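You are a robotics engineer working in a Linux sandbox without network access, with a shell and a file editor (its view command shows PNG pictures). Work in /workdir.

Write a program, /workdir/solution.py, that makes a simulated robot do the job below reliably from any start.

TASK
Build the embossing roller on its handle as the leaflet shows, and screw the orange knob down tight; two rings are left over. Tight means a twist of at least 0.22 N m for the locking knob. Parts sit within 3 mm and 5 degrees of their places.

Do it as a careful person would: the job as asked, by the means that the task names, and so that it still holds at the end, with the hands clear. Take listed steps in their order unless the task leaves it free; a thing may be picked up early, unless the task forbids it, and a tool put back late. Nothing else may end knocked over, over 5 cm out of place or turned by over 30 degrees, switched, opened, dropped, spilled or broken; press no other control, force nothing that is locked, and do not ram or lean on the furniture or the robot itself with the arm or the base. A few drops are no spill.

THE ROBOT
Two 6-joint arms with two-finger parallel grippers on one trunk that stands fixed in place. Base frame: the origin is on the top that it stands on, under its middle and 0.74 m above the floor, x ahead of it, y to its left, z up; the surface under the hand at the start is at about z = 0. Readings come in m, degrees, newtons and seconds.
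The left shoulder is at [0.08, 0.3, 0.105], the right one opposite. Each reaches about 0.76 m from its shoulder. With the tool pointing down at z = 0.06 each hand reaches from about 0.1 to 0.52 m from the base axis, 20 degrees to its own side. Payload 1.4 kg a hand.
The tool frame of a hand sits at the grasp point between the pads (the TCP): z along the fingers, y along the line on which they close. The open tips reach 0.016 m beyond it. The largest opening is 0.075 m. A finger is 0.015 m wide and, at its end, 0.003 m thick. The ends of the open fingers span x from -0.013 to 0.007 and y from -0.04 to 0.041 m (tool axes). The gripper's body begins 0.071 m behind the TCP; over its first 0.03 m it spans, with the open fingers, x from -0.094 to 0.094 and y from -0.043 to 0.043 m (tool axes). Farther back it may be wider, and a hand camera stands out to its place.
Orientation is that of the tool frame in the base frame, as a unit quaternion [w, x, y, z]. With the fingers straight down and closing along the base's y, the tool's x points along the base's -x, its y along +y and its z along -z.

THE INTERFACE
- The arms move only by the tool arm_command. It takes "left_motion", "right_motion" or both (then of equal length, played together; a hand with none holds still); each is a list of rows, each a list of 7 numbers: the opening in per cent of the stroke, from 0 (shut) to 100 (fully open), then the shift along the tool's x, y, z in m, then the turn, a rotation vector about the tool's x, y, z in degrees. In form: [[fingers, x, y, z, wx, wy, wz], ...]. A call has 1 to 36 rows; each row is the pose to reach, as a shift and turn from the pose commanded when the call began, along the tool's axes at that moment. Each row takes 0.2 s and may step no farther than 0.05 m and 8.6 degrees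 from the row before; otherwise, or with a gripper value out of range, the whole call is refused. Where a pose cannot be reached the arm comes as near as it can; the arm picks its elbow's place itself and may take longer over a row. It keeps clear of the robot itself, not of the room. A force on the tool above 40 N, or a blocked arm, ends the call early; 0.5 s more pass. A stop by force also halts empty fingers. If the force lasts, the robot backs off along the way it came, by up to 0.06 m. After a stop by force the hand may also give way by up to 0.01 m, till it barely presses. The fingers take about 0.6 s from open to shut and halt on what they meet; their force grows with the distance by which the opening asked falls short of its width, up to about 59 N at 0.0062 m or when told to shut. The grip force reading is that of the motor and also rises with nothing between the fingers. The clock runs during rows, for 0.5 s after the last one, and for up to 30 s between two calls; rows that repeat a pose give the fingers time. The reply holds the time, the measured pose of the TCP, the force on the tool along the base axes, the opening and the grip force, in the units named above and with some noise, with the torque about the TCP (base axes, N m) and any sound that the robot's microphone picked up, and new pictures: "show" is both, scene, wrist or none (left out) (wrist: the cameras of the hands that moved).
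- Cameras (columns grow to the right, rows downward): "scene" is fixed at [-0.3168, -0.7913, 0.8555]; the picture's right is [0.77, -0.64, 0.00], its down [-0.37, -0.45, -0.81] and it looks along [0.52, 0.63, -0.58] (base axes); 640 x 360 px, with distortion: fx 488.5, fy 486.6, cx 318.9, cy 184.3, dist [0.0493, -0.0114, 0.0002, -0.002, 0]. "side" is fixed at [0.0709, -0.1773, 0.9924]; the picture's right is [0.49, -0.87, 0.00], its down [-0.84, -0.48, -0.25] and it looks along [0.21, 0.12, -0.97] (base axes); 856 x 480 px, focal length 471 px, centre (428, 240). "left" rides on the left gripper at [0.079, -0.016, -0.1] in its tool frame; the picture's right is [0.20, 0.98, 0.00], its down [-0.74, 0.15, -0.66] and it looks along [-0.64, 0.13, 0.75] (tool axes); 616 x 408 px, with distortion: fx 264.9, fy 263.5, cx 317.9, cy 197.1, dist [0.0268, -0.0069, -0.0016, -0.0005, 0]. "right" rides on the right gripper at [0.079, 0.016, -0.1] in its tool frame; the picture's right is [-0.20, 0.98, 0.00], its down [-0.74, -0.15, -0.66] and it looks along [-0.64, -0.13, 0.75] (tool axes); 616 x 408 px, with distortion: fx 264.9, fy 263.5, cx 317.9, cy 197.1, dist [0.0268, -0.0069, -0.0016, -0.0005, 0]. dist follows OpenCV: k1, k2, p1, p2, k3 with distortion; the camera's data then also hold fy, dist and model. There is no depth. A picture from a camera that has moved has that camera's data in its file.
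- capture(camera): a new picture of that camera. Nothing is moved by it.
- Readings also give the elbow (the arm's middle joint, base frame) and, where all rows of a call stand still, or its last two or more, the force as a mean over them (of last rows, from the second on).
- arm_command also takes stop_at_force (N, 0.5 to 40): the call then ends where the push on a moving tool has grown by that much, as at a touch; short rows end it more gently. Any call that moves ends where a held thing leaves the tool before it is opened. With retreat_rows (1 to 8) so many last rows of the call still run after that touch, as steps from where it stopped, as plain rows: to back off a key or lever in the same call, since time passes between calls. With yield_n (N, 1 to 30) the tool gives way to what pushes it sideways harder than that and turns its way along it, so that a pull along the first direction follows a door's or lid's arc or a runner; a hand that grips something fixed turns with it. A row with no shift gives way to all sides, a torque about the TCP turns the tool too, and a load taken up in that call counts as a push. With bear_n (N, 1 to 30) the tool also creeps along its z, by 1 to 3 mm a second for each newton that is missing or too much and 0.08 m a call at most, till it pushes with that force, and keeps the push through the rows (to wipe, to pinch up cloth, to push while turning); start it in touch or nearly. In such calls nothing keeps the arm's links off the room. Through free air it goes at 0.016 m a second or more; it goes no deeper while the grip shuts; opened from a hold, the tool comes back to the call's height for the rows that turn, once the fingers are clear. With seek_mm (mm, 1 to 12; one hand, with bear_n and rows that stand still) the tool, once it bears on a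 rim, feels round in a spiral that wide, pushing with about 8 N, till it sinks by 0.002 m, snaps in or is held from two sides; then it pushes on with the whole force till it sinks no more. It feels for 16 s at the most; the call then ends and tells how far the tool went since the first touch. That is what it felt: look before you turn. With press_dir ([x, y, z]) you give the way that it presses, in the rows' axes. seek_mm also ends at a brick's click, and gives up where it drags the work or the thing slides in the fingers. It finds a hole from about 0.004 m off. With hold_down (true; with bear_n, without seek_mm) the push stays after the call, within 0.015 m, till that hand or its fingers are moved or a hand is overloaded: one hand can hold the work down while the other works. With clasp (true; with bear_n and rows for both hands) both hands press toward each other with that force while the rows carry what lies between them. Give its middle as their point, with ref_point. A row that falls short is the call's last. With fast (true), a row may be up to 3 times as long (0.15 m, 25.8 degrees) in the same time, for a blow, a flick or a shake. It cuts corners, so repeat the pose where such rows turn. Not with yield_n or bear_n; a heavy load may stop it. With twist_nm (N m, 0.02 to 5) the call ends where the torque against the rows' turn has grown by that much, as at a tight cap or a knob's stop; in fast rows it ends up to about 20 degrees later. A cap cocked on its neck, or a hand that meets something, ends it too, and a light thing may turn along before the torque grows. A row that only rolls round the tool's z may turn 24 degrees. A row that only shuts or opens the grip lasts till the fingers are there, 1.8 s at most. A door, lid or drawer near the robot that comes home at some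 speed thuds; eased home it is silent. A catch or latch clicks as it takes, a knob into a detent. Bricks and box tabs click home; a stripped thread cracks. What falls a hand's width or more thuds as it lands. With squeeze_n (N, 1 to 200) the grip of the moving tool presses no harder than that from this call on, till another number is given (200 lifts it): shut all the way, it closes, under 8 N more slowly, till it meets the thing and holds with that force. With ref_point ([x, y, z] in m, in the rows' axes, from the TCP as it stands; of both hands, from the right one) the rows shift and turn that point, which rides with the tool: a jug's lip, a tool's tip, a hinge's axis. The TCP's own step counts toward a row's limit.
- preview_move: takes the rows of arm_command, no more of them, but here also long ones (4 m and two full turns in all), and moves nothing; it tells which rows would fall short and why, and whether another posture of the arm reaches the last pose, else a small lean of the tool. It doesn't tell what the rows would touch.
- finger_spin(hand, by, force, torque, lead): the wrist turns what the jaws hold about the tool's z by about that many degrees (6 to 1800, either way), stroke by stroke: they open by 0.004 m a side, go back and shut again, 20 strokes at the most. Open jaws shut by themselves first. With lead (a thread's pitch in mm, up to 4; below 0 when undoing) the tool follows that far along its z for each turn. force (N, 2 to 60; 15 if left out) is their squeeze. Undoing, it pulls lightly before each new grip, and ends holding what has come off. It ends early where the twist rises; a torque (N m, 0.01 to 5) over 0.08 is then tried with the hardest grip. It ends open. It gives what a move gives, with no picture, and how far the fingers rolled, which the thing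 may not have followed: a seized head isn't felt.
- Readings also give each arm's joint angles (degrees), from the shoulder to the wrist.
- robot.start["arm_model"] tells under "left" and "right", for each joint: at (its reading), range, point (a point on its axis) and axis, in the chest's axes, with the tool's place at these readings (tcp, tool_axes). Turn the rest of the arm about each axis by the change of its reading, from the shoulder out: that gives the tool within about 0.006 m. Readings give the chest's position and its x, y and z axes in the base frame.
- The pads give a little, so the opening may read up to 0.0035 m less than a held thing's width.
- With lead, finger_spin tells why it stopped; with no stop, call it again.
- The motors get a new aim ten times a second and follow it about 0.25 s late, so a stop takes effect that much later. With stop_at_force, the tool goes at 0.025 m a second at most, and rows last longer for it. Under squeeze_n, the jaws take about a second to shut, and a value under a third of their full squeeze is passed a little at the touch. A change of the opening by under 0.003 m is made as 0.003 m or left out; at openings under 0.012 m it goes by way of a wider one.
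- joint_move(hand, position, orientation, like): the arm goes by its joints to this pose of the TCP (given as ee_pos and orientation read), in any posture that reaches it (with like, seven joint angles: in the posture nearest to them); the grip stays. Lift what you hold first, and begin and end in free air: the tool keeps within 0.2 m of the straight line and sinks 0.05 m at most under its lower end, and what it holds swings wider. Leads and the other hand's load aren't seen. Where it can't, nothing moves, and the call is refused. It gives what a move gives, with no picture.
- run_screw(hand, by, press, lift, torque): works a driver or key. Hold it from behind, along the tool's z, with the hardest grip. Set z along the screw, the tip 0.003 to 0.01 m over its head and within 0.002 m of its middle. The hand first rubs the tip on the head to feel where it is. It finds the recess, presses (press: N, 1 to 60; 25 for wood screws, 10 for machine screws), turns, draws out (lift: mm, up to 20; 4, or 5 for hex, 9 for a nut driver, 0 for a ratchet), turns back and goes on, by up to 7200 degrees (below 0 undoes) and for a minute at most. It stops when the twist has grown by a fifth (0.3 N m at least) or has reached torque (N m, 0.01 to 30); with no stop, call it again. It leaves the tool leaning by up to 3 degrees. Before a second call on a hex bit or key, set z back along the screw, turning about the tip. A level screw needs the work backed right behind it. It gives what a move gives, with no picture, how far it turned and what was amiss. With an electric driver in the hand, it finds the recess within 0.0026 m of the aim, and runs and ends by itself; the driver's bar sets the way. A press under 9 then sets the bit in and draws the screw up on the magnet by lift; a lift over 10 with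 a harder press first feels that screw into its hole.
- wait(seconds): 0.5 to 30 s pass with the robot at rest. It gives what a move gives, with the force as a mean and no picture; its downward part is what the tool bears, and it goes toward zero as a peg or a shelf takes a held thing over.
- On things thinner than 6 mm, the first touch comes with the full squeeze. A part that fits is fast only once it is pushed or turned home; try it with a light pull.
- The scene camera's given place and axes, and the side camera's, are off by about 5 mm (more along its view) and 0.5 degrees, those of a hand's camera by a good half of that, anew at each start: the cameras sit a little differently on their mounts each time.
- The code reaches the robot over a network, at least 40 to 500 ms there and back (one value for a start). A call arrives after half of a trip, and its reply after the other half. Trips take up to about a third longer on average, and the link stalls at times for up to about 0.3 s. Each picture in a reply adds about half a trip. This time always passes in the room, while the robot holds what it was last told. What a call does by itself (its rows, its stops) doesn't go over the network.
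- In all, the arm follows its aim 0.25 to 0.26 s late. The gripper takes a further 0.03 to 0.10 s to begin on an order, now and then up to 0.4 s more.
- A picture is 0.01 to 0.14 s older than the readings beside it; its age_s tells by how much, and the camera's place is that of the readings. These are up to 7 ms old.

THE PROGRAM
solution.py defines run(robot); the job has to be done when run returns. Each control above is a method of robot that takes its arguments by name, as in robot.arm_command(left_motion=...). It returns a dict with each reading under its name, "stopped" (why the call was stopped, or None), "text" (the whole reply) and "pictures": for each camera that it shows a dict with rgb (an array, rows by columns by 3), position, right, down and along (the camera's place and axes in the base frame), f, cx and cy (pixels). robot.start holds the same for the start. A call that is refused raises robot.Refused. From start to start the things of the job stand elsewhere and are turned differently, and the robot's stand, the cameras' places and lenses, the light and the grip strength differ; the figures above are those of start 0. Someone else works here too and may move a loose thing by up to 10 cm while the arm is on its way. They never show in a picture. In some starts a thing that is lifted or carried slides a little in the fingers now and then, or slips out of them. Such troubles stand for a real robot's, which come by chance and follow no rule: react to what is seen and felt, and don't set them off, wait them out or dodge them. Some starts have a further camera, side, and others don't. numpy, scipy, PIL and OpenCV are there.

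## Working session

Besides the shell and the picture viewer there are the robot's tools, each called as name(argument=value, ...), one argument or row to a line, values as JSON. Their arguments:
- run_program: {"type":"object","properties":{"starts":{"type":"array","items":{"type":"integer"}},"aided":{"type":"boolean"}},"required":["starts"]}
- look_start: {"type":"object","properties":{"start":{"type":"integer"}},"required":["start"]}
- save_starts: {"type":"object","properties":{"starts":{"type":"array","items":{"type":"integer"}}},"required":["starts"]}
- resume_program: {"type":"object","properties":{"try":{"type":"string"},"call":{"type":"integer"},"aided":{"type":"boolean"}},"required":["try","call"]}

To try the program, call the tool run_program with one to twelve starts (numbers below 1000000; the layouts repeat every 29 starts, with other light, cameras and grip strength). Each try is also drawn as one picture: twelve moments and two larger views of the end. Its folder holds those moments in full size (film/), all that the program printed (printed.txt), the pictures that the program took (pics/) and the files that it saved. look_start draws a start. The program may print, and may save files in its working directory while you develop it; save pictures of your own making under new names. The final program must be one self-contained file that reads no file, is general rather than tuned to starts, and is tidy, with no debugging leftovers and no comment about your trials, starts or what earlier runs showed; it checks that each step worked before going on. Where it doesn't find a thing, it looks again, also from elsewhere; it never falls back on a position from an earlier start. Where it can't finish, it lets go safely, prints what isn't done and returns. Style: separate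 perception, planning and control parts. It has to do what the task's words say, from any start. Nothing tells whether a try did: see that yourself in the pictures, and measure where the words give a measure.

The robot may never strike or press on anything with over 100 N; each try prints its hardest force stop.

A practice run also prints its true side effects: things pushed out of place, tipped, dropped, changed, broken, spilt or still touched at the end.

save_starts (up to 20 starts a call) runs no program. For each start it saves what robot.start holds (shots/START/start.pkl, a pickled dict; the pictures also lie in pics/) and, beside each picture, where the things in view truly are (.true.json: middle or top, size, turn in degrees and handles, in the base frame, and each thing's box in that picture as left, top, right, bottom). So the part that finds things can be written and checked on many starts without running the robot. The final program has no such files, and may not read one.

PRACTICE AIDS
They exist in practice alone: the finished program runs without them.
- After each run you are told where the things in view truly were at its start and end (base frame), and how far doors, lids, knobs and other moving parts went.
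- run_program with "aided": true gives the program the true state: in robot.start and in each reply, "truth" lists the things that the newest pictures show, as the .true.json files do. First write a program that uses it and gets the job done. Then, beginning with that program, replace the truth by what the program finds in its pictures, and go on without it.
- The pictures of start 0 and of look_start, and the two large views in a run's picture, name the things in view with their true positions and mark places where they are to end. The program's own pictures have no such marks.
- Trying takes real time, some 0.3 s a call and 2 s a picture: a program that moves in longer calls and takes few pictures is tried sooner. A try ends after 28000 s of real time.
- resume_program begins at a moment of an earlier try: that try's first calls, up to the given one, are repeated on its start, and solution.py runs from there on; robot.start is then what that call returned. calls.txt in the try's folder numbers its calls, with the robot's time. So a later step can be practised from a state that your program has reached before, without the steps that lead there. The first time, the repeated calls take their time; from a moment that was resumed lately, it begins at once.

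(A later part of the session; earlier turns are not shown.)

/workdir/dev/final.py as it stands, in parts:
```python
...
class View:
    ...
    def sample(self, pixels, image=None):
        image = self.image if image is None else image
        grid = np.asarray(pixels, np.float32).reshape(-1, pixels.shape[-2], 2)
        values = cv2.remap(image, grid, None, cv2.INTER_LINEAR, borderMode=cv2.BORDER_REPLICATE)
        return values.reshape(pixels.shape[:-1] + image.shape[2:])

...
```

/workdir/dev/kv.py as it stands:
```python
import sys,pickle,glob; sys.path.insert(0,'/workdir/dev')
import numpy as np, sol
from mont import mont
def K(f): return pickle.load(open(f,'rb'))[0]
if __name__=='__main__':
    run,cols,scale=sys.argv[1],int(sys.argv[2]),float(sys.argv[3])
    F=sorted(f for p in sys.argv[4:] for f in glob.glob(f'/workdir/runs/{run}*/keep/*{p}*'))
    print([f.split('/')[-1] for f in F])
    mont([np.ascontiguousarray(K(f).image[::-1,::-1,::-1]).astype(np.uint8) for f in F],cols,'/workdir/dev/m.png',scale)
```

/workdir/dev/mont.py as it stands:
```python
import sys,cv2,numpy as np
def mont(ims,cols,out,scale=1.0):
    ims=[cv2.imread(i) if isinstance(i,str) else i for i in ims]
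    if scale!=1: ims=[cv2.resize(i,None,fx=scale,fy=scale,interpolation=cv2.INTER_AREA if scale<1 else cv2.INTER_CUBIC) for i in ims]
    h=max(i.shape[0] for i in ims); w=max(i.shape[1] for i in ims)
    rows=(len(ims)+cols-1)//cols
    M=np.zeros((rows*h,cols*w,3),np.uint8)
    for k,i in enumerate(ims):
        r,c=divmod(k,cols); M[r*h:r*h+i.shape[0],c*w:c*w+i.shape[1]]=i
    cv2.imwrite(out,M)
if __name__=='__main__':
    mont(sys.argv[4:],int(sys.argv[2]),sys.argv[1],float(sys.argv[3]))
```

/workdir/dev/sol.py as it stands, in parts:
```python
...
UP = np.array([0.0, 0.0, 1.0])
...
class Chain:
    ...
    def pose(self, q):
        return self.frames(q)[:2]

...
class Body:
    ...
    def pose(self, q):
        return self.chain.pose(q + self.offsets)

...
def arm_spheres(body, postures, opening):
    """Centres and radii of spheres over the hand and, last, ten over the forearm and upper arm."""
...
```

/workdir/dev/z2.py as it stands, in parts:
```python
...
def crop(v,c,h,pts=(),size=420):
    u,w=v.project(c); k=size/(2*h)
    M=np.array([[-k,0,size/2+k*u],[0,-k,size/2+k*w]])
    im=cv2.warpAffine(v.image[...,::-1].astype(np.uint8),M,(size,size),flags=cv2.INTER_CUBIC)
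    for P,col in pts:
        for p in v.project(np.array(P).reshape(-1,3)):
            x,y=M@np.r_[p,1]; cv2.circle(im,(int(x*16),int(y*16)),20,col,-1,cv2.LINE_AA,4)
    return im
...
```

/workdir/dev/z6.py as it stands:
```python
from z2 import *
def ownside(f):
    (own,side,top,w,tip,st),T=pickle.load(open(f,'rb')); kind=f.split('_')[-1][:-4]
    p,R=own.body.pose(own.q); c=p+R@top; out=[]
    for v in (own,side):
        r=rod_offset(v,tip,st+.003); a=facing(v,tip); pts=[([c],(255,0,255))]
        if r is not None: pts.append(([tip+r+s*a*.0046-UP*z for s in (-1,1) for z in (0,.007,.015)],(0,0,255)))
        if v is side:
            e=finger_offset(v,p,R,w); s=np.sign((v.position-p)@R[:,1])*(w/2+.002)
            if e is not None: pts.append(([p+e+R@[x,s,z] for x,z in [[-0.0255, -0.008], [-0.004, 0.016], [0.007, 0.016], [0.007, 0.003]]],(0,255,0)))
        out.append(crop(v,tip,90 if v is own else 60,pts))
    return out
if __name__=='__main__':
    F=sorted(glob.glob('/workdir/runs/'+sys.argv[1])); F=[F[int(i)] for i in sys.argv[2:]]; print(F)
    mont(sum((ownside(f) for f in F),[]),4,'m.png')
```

```bash
cd /workdir/runs; awk -F'[][ ]' '$2>=250 && $2<=400' 022_start86/dev.txt | grep  'shift\|BLOCK\|slid \|pick\|width\|MOUNT' | cut -c1-200; echo; awk -F'[][ ]' '$2>=215 && $2<=345' 022_start91/dev.txt | grep  'shift\|BLOCK\|slid \|pick\|width\|MOUNT' | cut -c1-200
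```

```text
[250 t518] slid 0.1002 0.0461
[250 t518] shift [0.7625 8.3324 5.445 ] true ([([0.336, -0.07, 0.212], 2, 46.0)], [([0.335, -0.06, 0.103], 0, -90.0)])
[253 t524] slid 0.1638 0.0461
[253 t524] shift [-3.5191  6.9974 -0.6684] true ([([0.335, -0.063, 0.218], 1, 46.0)], [([0.335, -0.06, 0.103], 0, -90.0)])
[256 t529] slid 0.1567 0.0461
[256 t529] shift [-0.5719  0.5103 -0.8273] true ([([0.332, -0.056, 0.218], 1, 46.0)], [([0.335, -0.06, 0.103], 0, -90.0)])
[259 t535] slid 0.1636 0.0461
[259 t535] shift [-0.2653 -1.7471  0.3893] true ([([0.331, -0.054, 0.217], 2, 46.0)], [([0.335, -0.06, 0.103], 0, -90.0)])
[262 t540] slid 0.1539 0.0461
[262 t540] shift [ 8.3421 -9.3148 -0.2765] true ([([0.33, -0.055, 0.218], 2, 46.0)], [([0.335, -0.06, 0.103], 0, -90.0)])
[265 t546] slid 0.2576 0.0461
[265 t546] shift [-5.0328  5.6704  0.6015] true ([([0.337, -0.062, 0.217], 2, 46.0)], [([0.335, -0.06, 0.103], 0, -90.0)])
[270 t554] BLOCKED [ 0.3213 -0.0503  0.206 ]
[274 t561] slid 0.2088 0.0461
[274 t561] shift [-1.9589  1.1202  0.327 ] true ([([0.333, -0.057, 0.217], 2, 46.0)], [([0.335, -0.06, 0.103], 0, -90.0)])
[277 t566] slid 0.1912 0.0461
[277 t566] shift [ 1.0101 -2.4484 -0.3684] true ([([0.33, -0.053, 0.218], 2, 46.0)], [([0.335, -0.06, 0.103], 0, -90.0)])
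[281 t572] BLOCKED [ 0.319  -0.0466  0.2058]
[285 t578] slid 0.202 0.0461
[285 t578] shift [ 2.4957 -1.3113 -1.6155] true ([([0.328, -0.054, 0.219], 2, 46.0)], [([0.335, -0.06, 0.103], 0, -90.0)])
[288 t584] slid 0.2375 0.0461
[288 t584] shift [-0.088   0.7339  0.8648] true ([([0.331, -0.057, 0.217], 2, 46.0)], [([0.335, -0.06, 0.103], 0, -90.0)])
[292 t589] BLOCKED [ 0.3206 -0.0494  0.2058]
[296 t596] slid 0.2165 0.0461
[296 t596] shift [-0.9651  0.9088  0.7162] true ([([0.332, -0.057, 0.217], 2, 46.0)], [([0.335, -0.06, 0.103], 0, -90.0)])
[299 t602] slid 0.1974 0.0461
[299 t602] shift [ 1.5634 -3.3315 -0.145 ] true ([([0.329, -0.052, 0.218], 2, 46.0)], [([0.335, -0.06, 0.103], 0, -90.0)])
[302 t607] slid 0.09339 0.0461
[302 t607] shift [ 2.8779 -6.6932 -0.5967] true ([([0.327, -0.049, 0.218], 2, 46.0)], [([0.335, -0.06, 0.103], 0, -90.0)])
[305 t613] slid 0.1183 0.0461
[305 t613] shift [ 5.3376 -3.4013  1.0374] true ([([0.325, -0.051, 0.217], 2, 46.0)], [([0.335, -0.06, 0.103], 0, -90.0)])
[308 t618] slid 0.1033 0.0461
[308 t618] shift [ 2.7478 -6.0746 -0.4075] true ([([0.327, -0.05, 0.218], 2, 46.0)], [([0.335, -0.06, 0.103], 0, -90.0)])
[311 t624] slid 0.1168 0.0461
[311 t624] shift [ 4.7807 -4.2958 -2.7729] true ([([0.326, -0.051, 0.22], 2, 46.0)], [([0.335, -0.06, 0.103], 0, -90.0)])
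[316 t632] BLOCKED [ 0.3165 -0.0443  0.2057]
[320 t639] slid 0.1838 0.0461
[320 t639] shift [ 3.6713 -4.2658  2.1423] true ([([0.327, -0.051, 0.215], 2, 46.0)], [([0.335, -0.06, 0.103], 0, -90.0)])
[323 t644] slid 0.2349 0.0461
[323 t644] shift [ 6.8704 -7.0843  0.387 ] true ([([0.332, -0.057, 0.217], 2, 46.0)], [([0.335, -0.06, 0.103], 0, -90.0)])
[326 t650] slid 0.2001 0.0461
[326 t650] shift [-3.6372  4.1915  1.1009] true ([([0.34, -0.066, 0.216], 2, 46.0)], [([0.335, -0.06, 0.103], 0, -90.0)])
[329 t656] slid 0.2112 0.0461
[329 t656] shift [-4.12    3.2436  0.2528] true ([([0.34, -0.065, 0.217], 2, 46.0)], [([0.335, -0.06, 0.103], 0, -90.0)])
[332 t661] slid 0.3512 0.0458
[332 t661] shift [-1.3771  4.7594  0.8385] true ([([0.337, -0.066, 0.217], 2, 46.0)], [([0.335, -0.06, 0.103], 0, -90.0)])
[335 t667] slid 0.2613 0.0458
[335 t667] shift [ 0.4479  0.0003 -1.3409] true ([([0.338, -0.065, 0.218], 2, 46.0)], [([0.335, -0.06, 0.103], 0, -90.0)])
[340 t675] BLOCKED [ 0.3292 -0.0596  0.2061]
[357 t711] pick fluted [ 0.2201 -0.0005] left 0 28 0.002263
[383 t751] width 0.0461 ahead -1.649
[386 t760] slid 0.1141 0.0461
[391 t774] slid 0.1791 0.0461
[391 t774] shift [-1.3403  4.1282  4.7745] true ([([0.338, -0.066, 0.213], 2, 47.0)], [([0.335, -0.06, 0.103], 0, -90.0)])
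[394 t779] slid 0.131 0.0461
[394 t779] shift [1.1872 1.3237 0.6865] true ([([0.336, -0.063, 0.217], 1, 47.0)], [([0.335, -0.06, 0.103], 0, -90.0)])
[397 t785] slid 0.1589 0.0458
[397 t785] shift [ 1.4283 -0.9403  0.5665] true ([([0.336, -0.061, 0.217], 2, 47.0)], [([0.335, -0.06, 0.103], 0, -90.0)])

[217 t464] width 0.0451 ahead 0.1108
[220 t472] slid 1.402 0.0445
[225 t485] slid 1.532 0.0445
[225 t485] shift [-1.3511 10.375   4.3402] true ([([0.386, -0.019, 0.208], 1, -163.0)], [([0.385, -0.01, 0.103], 0, -90.0)])
[228 t491] slid 1.457 0.0445
[228 t491] shift [-1.7906  0.3819  0.6969] true ([([0.385, -0.01, 0.212], 1, -163.0)], [([0.385, -0.01, 0.103], 0, -90.0)])
[231 t497] slid 1.455 0.0445
[231 t497] shift [ 1.9399  0.4827 -0.4168] true ([([0.382, -0.01, 0.213], 1, -163.0)], [([0.385, -0.01, 0.103], 0, -90.0)])
[234 t503] slid 1.451 0.0445
[234 t503] shift [-0.0011 -0.8477 -0.7503] true ([([0.384, -0.009, 0.213], 2, -163.0)], [([0.385, -0.01, 0.103], 0, -90.0)])
[238 t508] BLOCKED [ 0.3833 -0.0009  0.2072]
[242 t515] slid 1.475 0.0445
[242 t515] shift [-0.0397 -1.5062 -0.5522] true ([([0.384, -0.008, 0.213], 2, -163.0)], [([0.385, -0.01, 0.103], 0, -90.0)])
[245 t521] slid 1.441 0.0445
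[245 t521] shift [ 2.3973 -3.1827 -0.45  ] true ([([0.382, -0.007, 0.213], 2, -163.0)], [([0.385, -0.01, 0.103], 0, -90.0)])
[249 t527] BLOCKED [0.3814 0.0003 0.207 ]
[253 t534] slid 1.442 0.0445
[253 t534] shift [ 2.2847 -3.2097  0.9518] true ([([0.382, -0.007, 0.212], 2, -163.0)], [([0.385, -0.01, 0.103], 0, -90.0)])
[256 t539] slid 1.486 0.0445
[256 t539] shift [0.4572 1.8101 0.8111] true ([([0.384, -0.011, 0.212], 1, -163.0)], [([0.385, -0.01, 0.103], 0, -90.0)])
[259 t545] slid 1.496 0.0445
[259 t545] shift [-1.4065  0.6781 -1.1498] true ([([0.386, -0.01, 0.214], 1, -163.0)], [([0.385, -0.01, 0.103], 0, -90.0)])
[270 t564] MOUNTED pearl ([([0.386, -0.01, 0.121], 0, -161.0)], [([0.385, -0.01, 0.103], 0, -90.0)])
[270 t564] pick fluted [0.4637 0.0957] left 0 30 0.2634
[297 t615] width 0.0459 ahead 0.3303
[300 t624] slid 0.1456 0.0459
[305 t637] slid 0.5638 0.0456
[305 t637] shift [-7.5525  6.1591  5.141 ] true ([([0.392, -0.015, 0.212], 2, -140.0)], [([0.385, -0.01, 0.103], 0, -90.0)])
[308 t643] slid 0.5963 0.0456
[308 t643] shift [-0.6344  0.3278  0.507 ] true ([([0.384, -0.009, 0.217], 2, -140.0)], [([0.385, -0.01, 0.103], 0, -90.0)])
[311 t648] slid 0.5884 0.0456
[311 t648] shift [ 0.3654 -1.3419 -0.4386] true ([([0.384, -0.008, 0.218], 2, -140.0)], [([0.385, -0.01, 0.103], 0, -90.0)])
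[315 t654] BLOCKED [ 0.3835 -0.001   0.2063]
[319 t661] slid 0.5596 0.0456
[319 t661] shift [ 0.6077 -0.9206 -0.3699] true ([([0.384, -0.009, 0.218], 2, -140.0)], [([0.385, -0.01, 0.103], 0, -90.0)])
[322 t667] slid 0.5954 0.0456
[322 t667] shift [ 2.365  -2.8736 -0.1012] true ([([0.382, -0.007, 0.218], 2, -140.0)], [([0.385, -0.01, 0.103], 0, -90.0)])
[326 t672] BLOCKED [0.3809 0.0014 0.2063]
[330 t679] slid 0.5833 0.0456
[330 t679] shift [ 2.624  -2.9971 -0.3406] true ([([0.381, -0.006, 0.218], 2, -140.0)], [([0.385, -0.01, 0.103], 0, -90.0)])
[333 t685] slid 0.5745 0.0456
[333 t685] shift [-1.0146  2.0949  0.6216] true ([([0.385, -0.011, 0.217], 2, -140.0)], [([0.385, -0.01, 0.103], 0, -90.0)])
[344 t704] MOUNTED fluted ([([0.385, -0.01, 0.137], 0, -141.0)], [([0.385, -0.01, 0.103], 0, -90.0)])
[344 t704] pick pearl [ 0.1691 -0.13  ] left 0 30 0.2195
```

```bash
cd /workdir/dev; cat > an6.py <<'E'
import glob,re,numpy as np
rows=[]
for d in sorted(glob.glob('/workdir/runs/02[012]*')):
    cur=None
    for l in open(d+'/dev.txt'):
        m=re.match(r'\[(\d+) t\d+\] (.*)',l)
        if not m: continue
        n,l=m.groups()
        if l.startswith('pick'):
            x=[float(v) for v in re.findall(r'-?\d+\.?\d*(?:e-?\d+)?',l)]
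            cur=dict(d=d.split('/')[-1],n=n,k=l.split()[1],side='L' if 'left' in l else 'R',x=x[0],y=x[1],sw=x[2],p=x[3],tz=[],oor=set()); rows.append(cur)
        elif cur is not None and l.startswith('touch z'): cur['tz'].append(round(float(l.split()[2])))
        elif cur is not None and 'out of reach' in l: cur['oor'].add(re.sub(r'.*\(row \d+: |; short.*','',l)[:60])
        elif l.startswith(('slid ','set down')): cur=None
for r in sorted(rows,key=lambda r:r['x']):
    if r['oor'] or r['x']<.17 or (r['tz'] and max(r['tz'])>8): print(*r.values())
E
python3 an6.py; grep -h 'out of reach' ../runs/022_start{50,85,93}/dev.txt | cut -c1-300; grep 'set down' ../runs/022_start67/dev.txt
```

```text
021_start85 409 zigzag R 0.0577 0.1349 50.0 35.0 [3, 3] set()
022_start85 380 zigzag R 0.0578 0.1348 50.0 35.0 [4, 4] set()
021_start61 459 knob L 0.0822 -0.0917 -20.0 30.0 [10, 10] set()
022_start61 564 knob L 0.0822 -0.0926 -20.0 30.0 [10, 9] set()
022_start67 161 spacer R 0.111 -0.0102 20.0 28.0 [3, 4] set()
022_start94 465 zigzag L 0.1137 0.2047 50.0 10.0 [6] set()
022_start97 367 zigzag R 0.1154 0.1708 20.0 28.0 [5] set()
021_start82 413 zigzag L 0.1193 0.0298 -10.0 30.0 [4] set()
022_start94 450 zigzag R 0.1203 0.1983 30.0 35.0 [] {"the arm would meet the robot's body"}
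022_start97 353 zigzag R 0.1223 0.1671 20.0 28.0 [] {"the arm would meet the robot's body"}
022_start86 84 spacer L 0.1227 -0.0139 0.0 28.0 [6, 6] set()
021_start86 74 spacer L 0.1228 -0.0139 0.0 28.0 [5, 5] set()
022_start67 391 pearl L 0.1249 -0.1001 0.0 28.0 [4, 4] set()
022_start67 504 spacer L 0.1329 -0.1715 -20.0 28.0 [] set()
022_start87 237 pearl L 0.1356 -0.1194 0.0 30.0 [6, 5] set()
020_start31 391 zigzag L 0.1404 0.2363 60.0 -8.0 [6] {"the arm would meet the robot's body"}
021_start73 170 pearl L 0.145 -0.0545 0.0 30.0 [6, 6] set()
022_start67 611 spacer L 0.1466 -0.1774 -30.0 28.0 [] set()
022_start67 529 spacer L 0.1471 -0.1769 -30.0 28.0 [] set()
022_start67 569 spacer L 0.1478 -0.1782 -30.0 28.0 [] set()
022_start93 379 zigzag R 0.1539 0.136 0.0 28.0 [4, 4] set()
022_start67 660 spacer L 0.1553 -0.1882 30.0 28.0 [] set()
021_start85 92 spacer R 0.1567 0.139 0.0 30.0 [3, 3] set()
022_start85 331 spacer R 0.1569 0.1392 0.0 30.0 [3, 3] set()
022_start67 477 spacer L 0.1583 -0.1906 30.0 28.0 [13, 24] {"the arm would meet the robot's body"}
022_start67 506 spacer L 0.1606 -0.1896 20.0 28.0 [16, 13] set()
022_start67 531 spacer L 0.1617 -0.1901 20.0 28.0 [13, 16, 11, 13] {"the arm would meet the robot's body"}
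022_start67 613 spacer L 0.1619 -0.1901 20.0 28.0 [12, 14, 7, 7] {"the arm would meet the robot's body"}
022_start67 571 spacer L 0.1622 -0.1901 20.0 28.0 [12, 15, 11, 14] {"the arm would meet the robot's body"}
022_start86 179 pearl R 0.1684 0.1217 0.0 28.0 [7, 7] set()
021_start61 201 pearl L 0.1687 -0.0536 0.0 30.0 [8, 8] set()
022_start91 344 pearl L 0.1691 -0.13 0.0 30.0 [8, 8] set()
022_start61 181 pearl L 0.1692 -0.0534 0.0 30.0 [8, 8] set()
022_start67 711 spacer L 0.1706 -0.2046 20.0 28.0 [7, 5, 3, 4] {"the arm would meet the robot's body"}
021_start69 410 zigzag R 0.2102 0.2175 0.0 28.0 [10, 10] set()
021_start77 384 zigzag R 0.218 0.1637 0.0 28.0 [8, 5, 10, 4] set()
022_start78 111 spacer R 0.2193 0.0723 0.0 28.0 [13, 5, 5] set()
021_start61 335 stitch L 0.2204 -0.225 0.0 30.0 [11, 11] set()
022_start50 536 knob L 0.2368 -0.2153 0.0 28.0 [9, 9] set()
020_start31 256 stitch L 0.2376 -0.222 0.0 28.0 [10, 7, 7, 8] set()
021_start78 34 spacer R 0.4249 -0.0759 -50.0 16.0 [11, 3] set()
022_start61 424 spacer R 0.4819 -0.0218 10.0 28.0 [9, 5, 9, 5] set()
[689 t1637]    reply: arm_command None ["left hand out of reach, approached as far as the arm can: row 1 (row 1: the arm can't take that pose from this posture; short by 0.0 m and 4.0 degrees)"]
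[645 t1326]    reply: arm_command None ['left hand out of reach, approached as far as the arm can: row 6 (row 6: joint 4 at its end (1 is at the shoulder); short by 0.008 m and 0.0 degrees)']
[556 t1294]    reply: arm_command None ["right hand out of reach, approached as far as the arm can: row 1 (row 1: the arm can't take that pose from this posture; short by 0.0 m and 5.0 degrees)"]
[51 t112] set down Part(kind='knob', place=array([0.1842, 0.1052]))
[148 t313] set down Part(kind='spacer', place=array([ 0.1583, -0.1906]))
[330 t665] set down Part(kind='fluted', place=array([0.2152, 0.0044]))
[865 t1616] set down Part(kind='spacer', place=array([0.2152, 0.0044]))
[910 t1705] set down Part(kind='spacer', place=array([0.2152, 0.0044]))
[944 t1768] set down Part(kind='spacer', place=array([0.2152, 0.0044]))
[977 t1828] set down Part(kind='spacer', place=array([0.2152, 0.0044]))
[1009 t1888] set down Part(kind='spacer', place=array([0.2152, 0.0044]))
```

```bash
cd /workdir/dev; grep -h -B8 -A3 'out of reach' ../runs/022_start{94,97}/dev.txt | grep -v sink | cut -c1-230 | head -50; cat > an7.py <<'E'
from kv import *
from sol import *
np.set_printoptions(linewidth=220,suppress=True,precision=3)
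for d,ns in (('022_start67',(489,496,503,516,525,543,552,560,566,584)),('022_start94',(464,)),('022_start97',(366,)),('022_start97',range(368,395)),('022_start85',range(380,405)),('022_start86',range(180,205)),('020_start31',range(392,410))):
  for n in ns:
    for f in glob.glob(f'/workdir/runs/{d}/keep/{n:04d}_low*'):
      v=K(f); b=v.body; o=b.offsets; b.offsets=o*0
      c,r=arm_spheres(b,v.q,.06); c=c[0,:-10]; r=r[:-10]
      S=np.array([.08,.3*np.sign(c[0,1]),.105])
      g=np.linalg.norm(c-S,axis=1)-r; i=g.argmin(); h=np.linalg.norm(c[:,:2]-S[:2],axis=1)-r; j=h.argmin()
      print(d,n,b.side,'tcp',b.pose(v.q)[0],'shoulder gap',g[i].round(3),c[i],'axis gap',h[j].round(3),c[j])
E
python3 an7.py
```

```text
[450 t846] ring_on_rod spacer 1.0 0.80780727
[450 t846] MOUNTED spacer ([([0.335, 0.04, 0.172], 0, -12.0)], [([0.335, 0.04, 0.103], 0, -90.0)])
[450 t846] CHECKPOINT
[450 t846] pick zigzag [0.1203 0.1983] right 30 35 2.062
[451 t854] move left err [-0.4117 -1.1109 -0.923 ] [0.29 0.01 0.19 0.07 0.16 0.15]
[452 t859] move right err [0.963  1.7215 2.9715] [-0.   -0.11 -0.36 -0.04  0.2  -0.03]
[453 t860] seen [-6.5616  6.399 ]
[454 t862] slide right err [ 2.9414 -4.9053  8.0237] F [ 1.7 -2.8  5.1]
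[455 t862]    reply: arm_command None ["right hand out of reach, approached as far as the arm can: row 1 (row 1: the arm would meet the robot's body; short by 0.02 m and 2.0 degrees)"]
[456 t863] settle [ -3.7709   5.1844 -13.5207]
[457 t864]    reply: arm_command None ["right hand out of reach, approached as far as the arm can: row 2 (row 2: the arm would meet the robot's body; short by 0.009 m and 1.0 degrees)"]
[458 t865] settle [ -4.412    5.9129 -18.1361]
[459 t866]    reply: arm_command None ["right hand out of reach, approached as far as the arm can: row 2 (row 2: the arm would meet the robot's body; short by 0.006 m and 1.0 degrees)"]
[464 t871] NOT BETWEEN FINGERS
--
[350 t780] pick zigzag [0.1836 0.1   ] right 0 28 0.1178
[351 t786] move left err [-1.456  -0.3882  1.1901] [ 0.07 -0.55  0.17  0.02  0.24  0.19]
[352 t791] move right err [-0.2635  0.068  -0.1753] [-0.09  0.04 -0.02  0.02 -0.32 -0.02]
[353 t792] new part zigzag [0.1223 0.1671]
[353 t792] NOT SEEN
[353 t792] pick zigzag [0.1223 0.1671] right 20 28 0.4787
[354 t797] move right err [0.7484 1.9384 2.3016] [-0.12  0.2  -0.76  0.33 -0.23 -0.09]
[355 t798] seen [-6.9202  3.6643]
[356 t801]    reply: arm_command None ["right hand out of reach, approached as far as the arm can: row 6 (row 6: the arm would meet the robot's body; short by 0.005 m and 0.0 degrees)"]
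[357 t802] slide right err [1.8169 0.6253 8.3471] F [1.1 0.8 1. ]
[358 t805] settle [  0.4803  -1.7282 -25.7639]
[359 t806]    reply: arm_command None ["right hand out of reach, approached as far as the arm can: row 2 (row 2: the arm would meet the robot's body; short by 0.013 m and 2.0 degrees)"]
[360 t807] settle [  0.5498  -2.843  -26.3137]
[361 t808]    reply: arm_command None ["right hand out of reach, approached as far as the arm can: row 1 (row 1: the arm would meet the robot's body; short by 0.005 m and 1.0 degrees)"]
[366 t815] NOT BETWEEN FINGERS
022_start67 489 left tcp [ 0.15  -0.219  0.042] shoulder gap 0.059 [ 0.124 -0.245  0.108] axis gap 0.058 [ 0.134 -0.255  0.117]
022_start67 496 left tcp [ 0.14  -0.21   0.052] shoulder gap 0.062 [ 0.123 -0.245  0.128] axis gap 0.058 [ 0.133 -0.254  0.137]
022_start67 503 left tcp [ 0.123 -0.198  0.078] shoulder gap 0.072 [ 0.113 -0.234  0.135] axis gap 0.058 [ 0.126 -0.247  0.175]
022_start67 516 left tcp [ 0.15  -0.215  0.045] shoulder gap 0.058 [ 0.125 -0.248  0.119] axis gap 0.054 [ 0.132 -0.259  0.128]
022_start67 525 left tcp [ 0.14  -0.198  0.041] shoulder gap 0.062 [ 0.13  -0.254  0.134] axis gap 0.056 [ 0.13  -0.254  0.134]
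022_start67 543 left tcp [ 0.152 -0.216  0.041] shoulder gap 0.059 [ 0.128 -0.249  0.116] axis gap 0.056 [ 0.135 -0.26   0.125]
022_start67 552 left tcp [ 0.141 -0.204  0.044] shoulder gap 0.06 [ 0.124 -0.248  0.128] axis gap 0.054 [ 0.132 -0.259  0.137]
022_start67 560 left tcp [ 0.14  -0.199  0.039] shoulder gap 0.061 [ 0.131 -0.255  0.131] axis gap 0.056 [ 0.131 -0.255  0.131]
022_start67 566 left tcp [ 0.143 -0.203  0.041] shoulder gap 0.061 [ 0.126 -0.247  0.125] axis gap 0.056 [ 0.133 -0.259  0.134]
022_start67 584 left tcp [ 0.151 -0.215  0.04 ] shoulder gap 0.058 [ 0.134 -0.26   0.123] axis gap 0.055 [ 0.134 -0.26   0.123]
022_start94 464 right tcp [0.132 0.18  0.047] shoulder gap 0.081 [0.078 0.212 0.135] axis gap 0.076 [0.078 0.212 0.135]
022_start97 366 right tcp [0.111 0.179 0.057] shoulder gap 0.082 [0.131 0.234 0.148] axis gap 0.072 [0.131 0.234 0.148]
022_start97 381 right tcp [0.117 0.17  0.026] shoulder gap 0.082 [0.137 0.227 0.116] axis gap 0.081 [0.137 0.227 0.116]
022_start97 383 right tcp [0.116 0.17  0.026] shoulder gap 0.082 [0.137 0.227 0.116] axis gap 0.081 [0.137 0.227 0.116]
022_start85 393 right tcp [0.074 0.122 0.016] shoulder gap 0.102 [0.072 0.186 0.104] axis gap 0.102 [0.072 0.186 0.104]
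022_start85 403 right tcp [0.079 0.119 0.016] shoulder gap 0.105 [0.078 0.183 0.104] axis gap 0.105 [0.078 0.183 0.104]
022_start86 190 right tcp [0.179 0.134 0.027] shoulder gap 0.123 [0.157 0.19  0.116] axis gap 0.123 [0.157 0.19  0.116]
022_start86 198 right tcp [0.178 0.124 0.027] shoulder gap 0.131 [0.157 0.18  0.117] axis gap 0.131 [0.157 0.18  0.117]
022_start86 200 right tcp [0.178 0.124 0.027] shoulder gap 0.131 [0.157 0.18  0.117] axis gap 0.131 [0.157 0.18  0.117]
020_start31 406 left tcp [0.152 0.233 0.017] shoulder gap 0.064 [0.075 0.222 0.13 ] axis gap 0.058 [0.145 0.276 0.068]
020_start31 408 left tcp [0.152 0.233 0.017] shoulder gap 0.063 [0.075 0.223 0.13 ] axis gap 0.058 [0.146 0.276 0.068]
```

```bash
cd /workdir/dev; cat > an8.py <<'E'
import glob,re,sys,numpy as np,collections
R=collections.defaultdict(list); per=collections.defaultdict(list)
for d in sorted(d for p in sys.argv[1:] for d in glob.glob(f'/workdir/runs/{p}*')):
    for l in open(d+'/dev.txt'):
        m=re.match(r'\[(\d+) t\d+\] (.*)',l)
        if not m: continue
        n,l=m.groups()
        if l.startswith('pick'): k=l.split()[1]; side='L' if 'left' in l else 'R'; pn=n
        elif l.startswith('shift'):
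            x=[float(v) for v in re.findall(r'-?\d+\.?\d*(?:e-?\d+)?',l)]
            if len(x)<13: continue
            s=np.array(x[:2]); ring=np.array(x[3:5]); h=np.array(x[8:10]); base=np.array([.08,.3 if side=='L' else -.3]); a=(h-base)/np.linalg.norm(h-base); lat=np.array([-a[1],a[0]])
            if np.linalg.norm(s)>7 and 0: continue
            e=s-(h-ring)*1e3; R[side,k].append((e@a,e@lat)); per[d.split('/')[-1],side].append((k,pn,e@a,e@lat))
for k,v in sorted(R.items()): v=np.array(v); print(k,len(v),'ahead med %.1f sd %.1f  lat med %.1f sd %.1f'%(np.median(v[:,0]),v[:,0].std(),np.median(v[:,1]),v[:,1].std()))
for k,v in per.items():
    g=collections.defaultdict(list)
    for kind,pn,a,l in v: g[kind[:2],pn].append(a)
    print(k[0][-8:],k[1],' '.join(f'{q[0]}{np.median(a):+.1f}'+(f'(~{np.ptp(a):.0f})' if np.ptp(a)>2.6 else '') for q,a in g.items()))
E
python3 an8.py 021 022
```

```text
('L', 'fluted') 81 ahead med 1.4 sd 3.2  lat med -0.0 sd 0.6
('L', 'knob') 38 ahead med -0.1 sd 0.6  lat med 0.6 sd 3.0
('L', 'pearl') 86 ahead med 1.2 sd 2.1  lat med 0.5 sd 0.6
('L', 'spacer') 53 ahead med 0.9 sd 4.4  lat med 0.0 sd 0.6
('L', 'stitch') 46 ahead med 1.3 sd 0.8  lat med 0.3 sd 0.5
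('L', 'zigzag') 40 ahead med 1.1 sd 0.9  lat med 0.1 sd 0.5
('R', 'fluted') 4 ahead med 2.9 sd 0.6  lat med -0.4 sd 0.5
('R', 'knob') 22 ahead med -0.1 sd 0.5  lat med 0.2 sd 2.9
('R', 'pearl') 29 ahead med 1.3 sd 0.9  lat med -0.7 sd 0.5
('R', 'spacer') 79 ahead med 1.3 sd 0.8  lat med -0.5 sd 0.6
('R', 'stitch') 60 ahead med 1.4 sd 1.0  lat med -0.3 sd 0.6
('R', 'zigzag') 79 ahead med 2.0 sd 1.1  lat med -0.3 sd 0.6
_start61 R zi+1.4 sp+1.2 sp+1.2
_start61 L st+1.5 pe+1.2 fl-0.4 pe+0.4 st+0.5 zi+0.7
_start63 R zi+2.4 st+0.6 sp+1.7 zi+2.5 kn+0.1
_start63 L sp+1.1 st+0.9 pe+0.2 fl+2.3 pe+1.2
_start69 R zi+0.7 pe-0.1 st+0.1 sp+0.2 zi+0.8 kn-1.1
_start69 L sp+0.8 st+1.8 pe+1.1 fl+2.3
_start73 R zi+2.8 sp+1.3 st+1.4 st+1.2 sp+1.8 kn-0.1
_start73 L pe+2.5 fl+1.7 pe+0.1 zi+0.2
_start76 R zi+2.3 sp+1.4 st+1.8 pe+0.5 sp+0.8
_start76 L pe+0.6 fl+1.7 st+1.1 zi+0.4 kn-0.6
_start77 R zi+3.8 sp+1.3 st+1.4 pe+1.4 fl+2.3 pe+0.7 st+2.8 sp+2.7 zi+2.4 kn+0.1
_start78 R zi+1.6 pe+0.4 st+0.9 sp+0.4 kn-0.3
_start78 L sp+0.2 st+0.7 pe+1.6 fl+1.1 zi+0.2
_start82 R zi+2.8 st+1.5 st+0.9 sp+2.3
_start82 L sp+1.6 pe+0.0 fl+0.6 pe+1.6 zi+1.5 kn+0.2
_start85 R zi+2.8 sp+3.1 st+3.5 sp+2.3 zi+3.6
_start85 L st+3.0 pe+2.7 fl+0.5 pe+3.4
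_start86 L zi+0.1
start100 R zi+2.8 pe+1.9 st+1.1 sp+1.9
start100 L sp+0.8 st-0.0 pe-0.3 fl+2.1 zi+2.9 kn-0.6
_start50 R zi+4.5 st+1.7 pe+2.7
_start50 L sp+0.8 pe+1.5 fl+1.6 st+1.9 sp+1.6 zi+1.3 kn-0.8
_start61 R zi+1.7 sp+1.6 st+0.1 sp+0.6
_start61 L st+1.5 pe+2.0 fl+0.8 pe+0.3 zi+0.6 kn+0.4
_start67 L zi+1.8 pe+0.5 pe+2.1 sp-7.6(~12)
_start67 R sp+1.3 sp+1.6 st+3.0 fl+3.4 st+1.6 sp+0.9 zi+1.3 kn-0.1
_start78 R zi+1.0 sp+0.3 pe+1.3 st+0.1 kn+0.2
_start78 L st+0.4 pe+1.8 fl+1.9 sp+1.5 zi+1.1
_start85 R zi+1.3 sp+2.0 st+0.2 sp-0.1 zi+1.0
_start85 L st+1.5 pe+3.2 fl+0.4 pe+1.7 kn-0.3
_start86 L zi+0.7 sp+1.2 st+1.8 fl-5.6(~13) fl+2.6 pe+1.5(~13) kn+0.7
_start86 R pe+2.0 st+2.3 sp+1.7 zi+1.0
_start87 R zi+1.3 st+1.8 sp+1.9
_start87 L sp+2.5 st+1.5 pe+0.1 fl+2.7 pe+3.0 zi+0.6 kn+0.2
_start91 R zi+3.0 sp+1.1 st+1.5 pe+1.7 sp+1.7
_start91 L pe-1.0 fl-1.2 pe+0.1 st+1.3 sp+0.7 zi+1.8 kn+0.3
_start93 R zi+2.5 sp+1.4 st+1.6 zi+1.4 kn-0.1
_start93 L st+0.0 pe+0.6 fl+1.8 pe+1.0 sp+0.8
_start94 R zi+1.8(~3) sp+1.4 pe+2.4 st+2.2 sp+2.2
_start94 L st+0.7 fl-0.2 pe+1.8 zi+1.8 kn+0.4
_start97 R zi+1.9 pe+1.3 sp+0.5 zi+1.7 kn-0.3
_start97 L sp+2.6 st+2.2 pe+1.7 fl+2.3 st+1.8
```

```bash
cd /workdir/dev; ls ../runs/022_start86/keep/ | grep own_fluted | head -7; python3 z6.py '022_start86/keep/*own_fluted*' 0 2 4 5
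```

```text
0250_own_fluted.pkl
0253_own_fluted.pkl
0256_own_fluted.pkl
0259_own_fluted.pkl
0262_own_fluted.pkl
0265_own_fluted.pkl
0274_own_fluted.pkl
['/workdir/runs/022_start86/keep/0250_own_fluted.pkl', '/workdir/runs/022_start86/keep/0256_own_fluted.pkl', '/workdir/runs/022_start86/keep/0262_own_fluted.pkl', '/workdir/runs/022_start86/keep/0265_own_fluted.pkl']
rod_offset 0.5563416 0.006035123042877306
rod_offset 0.81535983 0.0009020683936417697
fit_outline 0.309355765581131 -0.002272089592544522 -0.0064375092391745605
rod_offset 0.5444169 0.005686324713162243
rod_offset 0.8111813 0.0007518763775596194
fit_outline 0.31868603825569153 -0.010742837655176245 0.013261211001634533
rod_offset 0.48749116 0.004980907145417803
rod_offset 0.78671306 0.0010200640927238219
fit_outline 0.2997434437274933 -0.010933850666133418 0.013206214698009897
rod_offset 0.55479944 0.005639316324615333
rod_offset 0.7789552 0.0006794924631111549
fit_outline 0.30832338333129883 -0.00959925978591285 0.013195927945325812
```

View /workdir/dev/m.png

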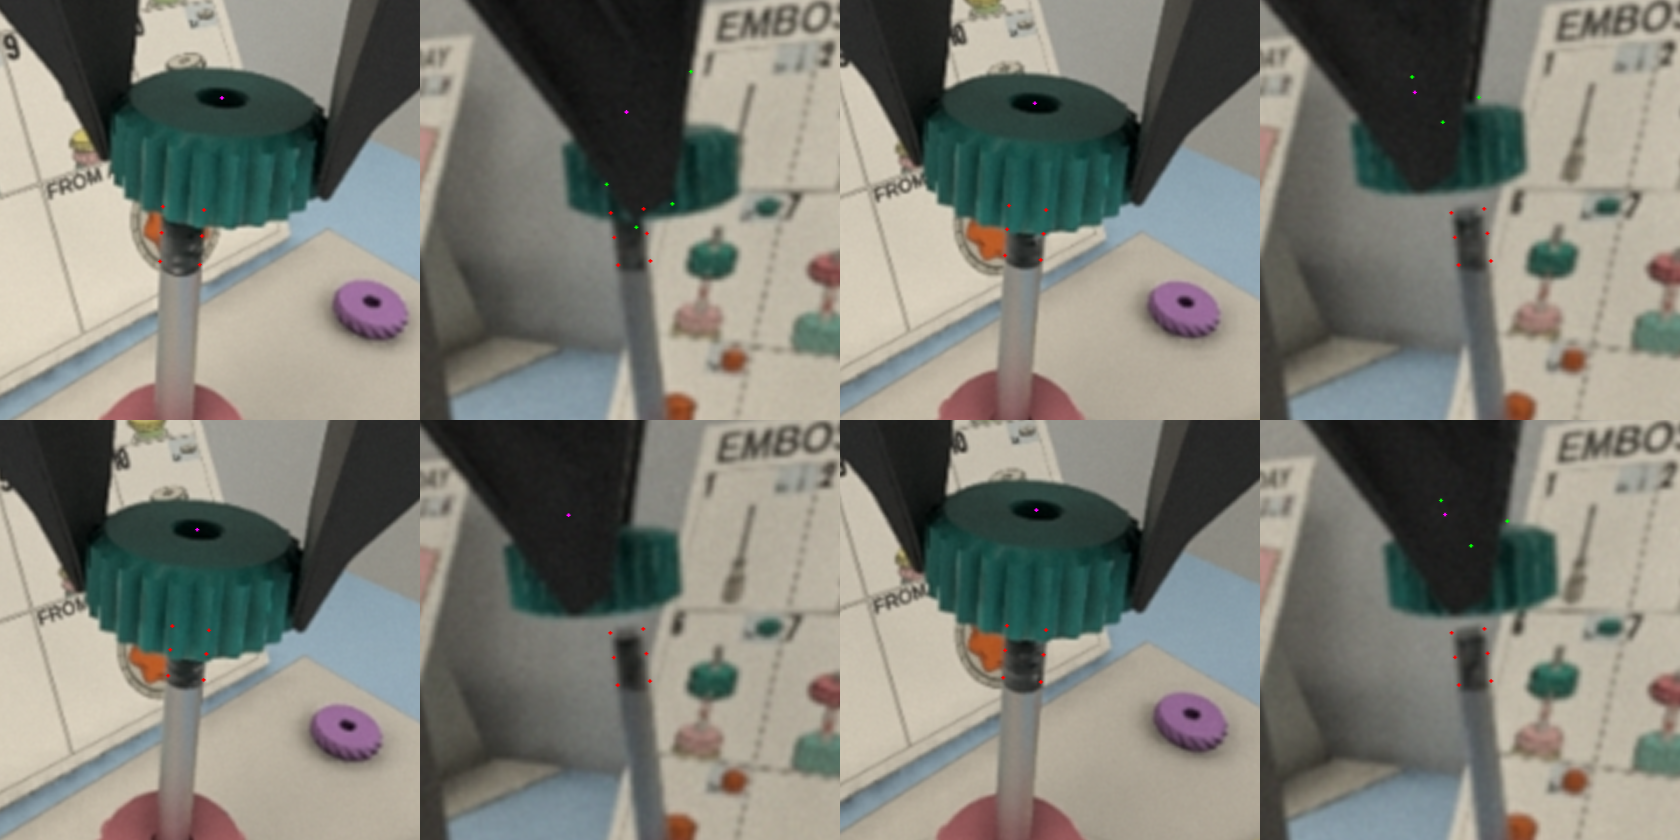

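```bash
cd /workdir/dev; cat > z10.py <<'E'
from z2 import *
import random
sol.note=lambda *a:None
random.seed(int(sys.argv[1])); out=[]
for kind in ('zigzag','zigzag','spacer','stitch','pearl'):
    F=glob.glob(f'/workdir/runs/02[12]*/keep/*own_{kind}*')
    for f in random.sample(F,6):
        (own,side,top,w,tip,st)=K(f); out.append(crop(side,tip+UP*.012,48,size=270))
mont(out,6,'m.png')
E
python3 z10.py 1
```

```text
(no output)
```

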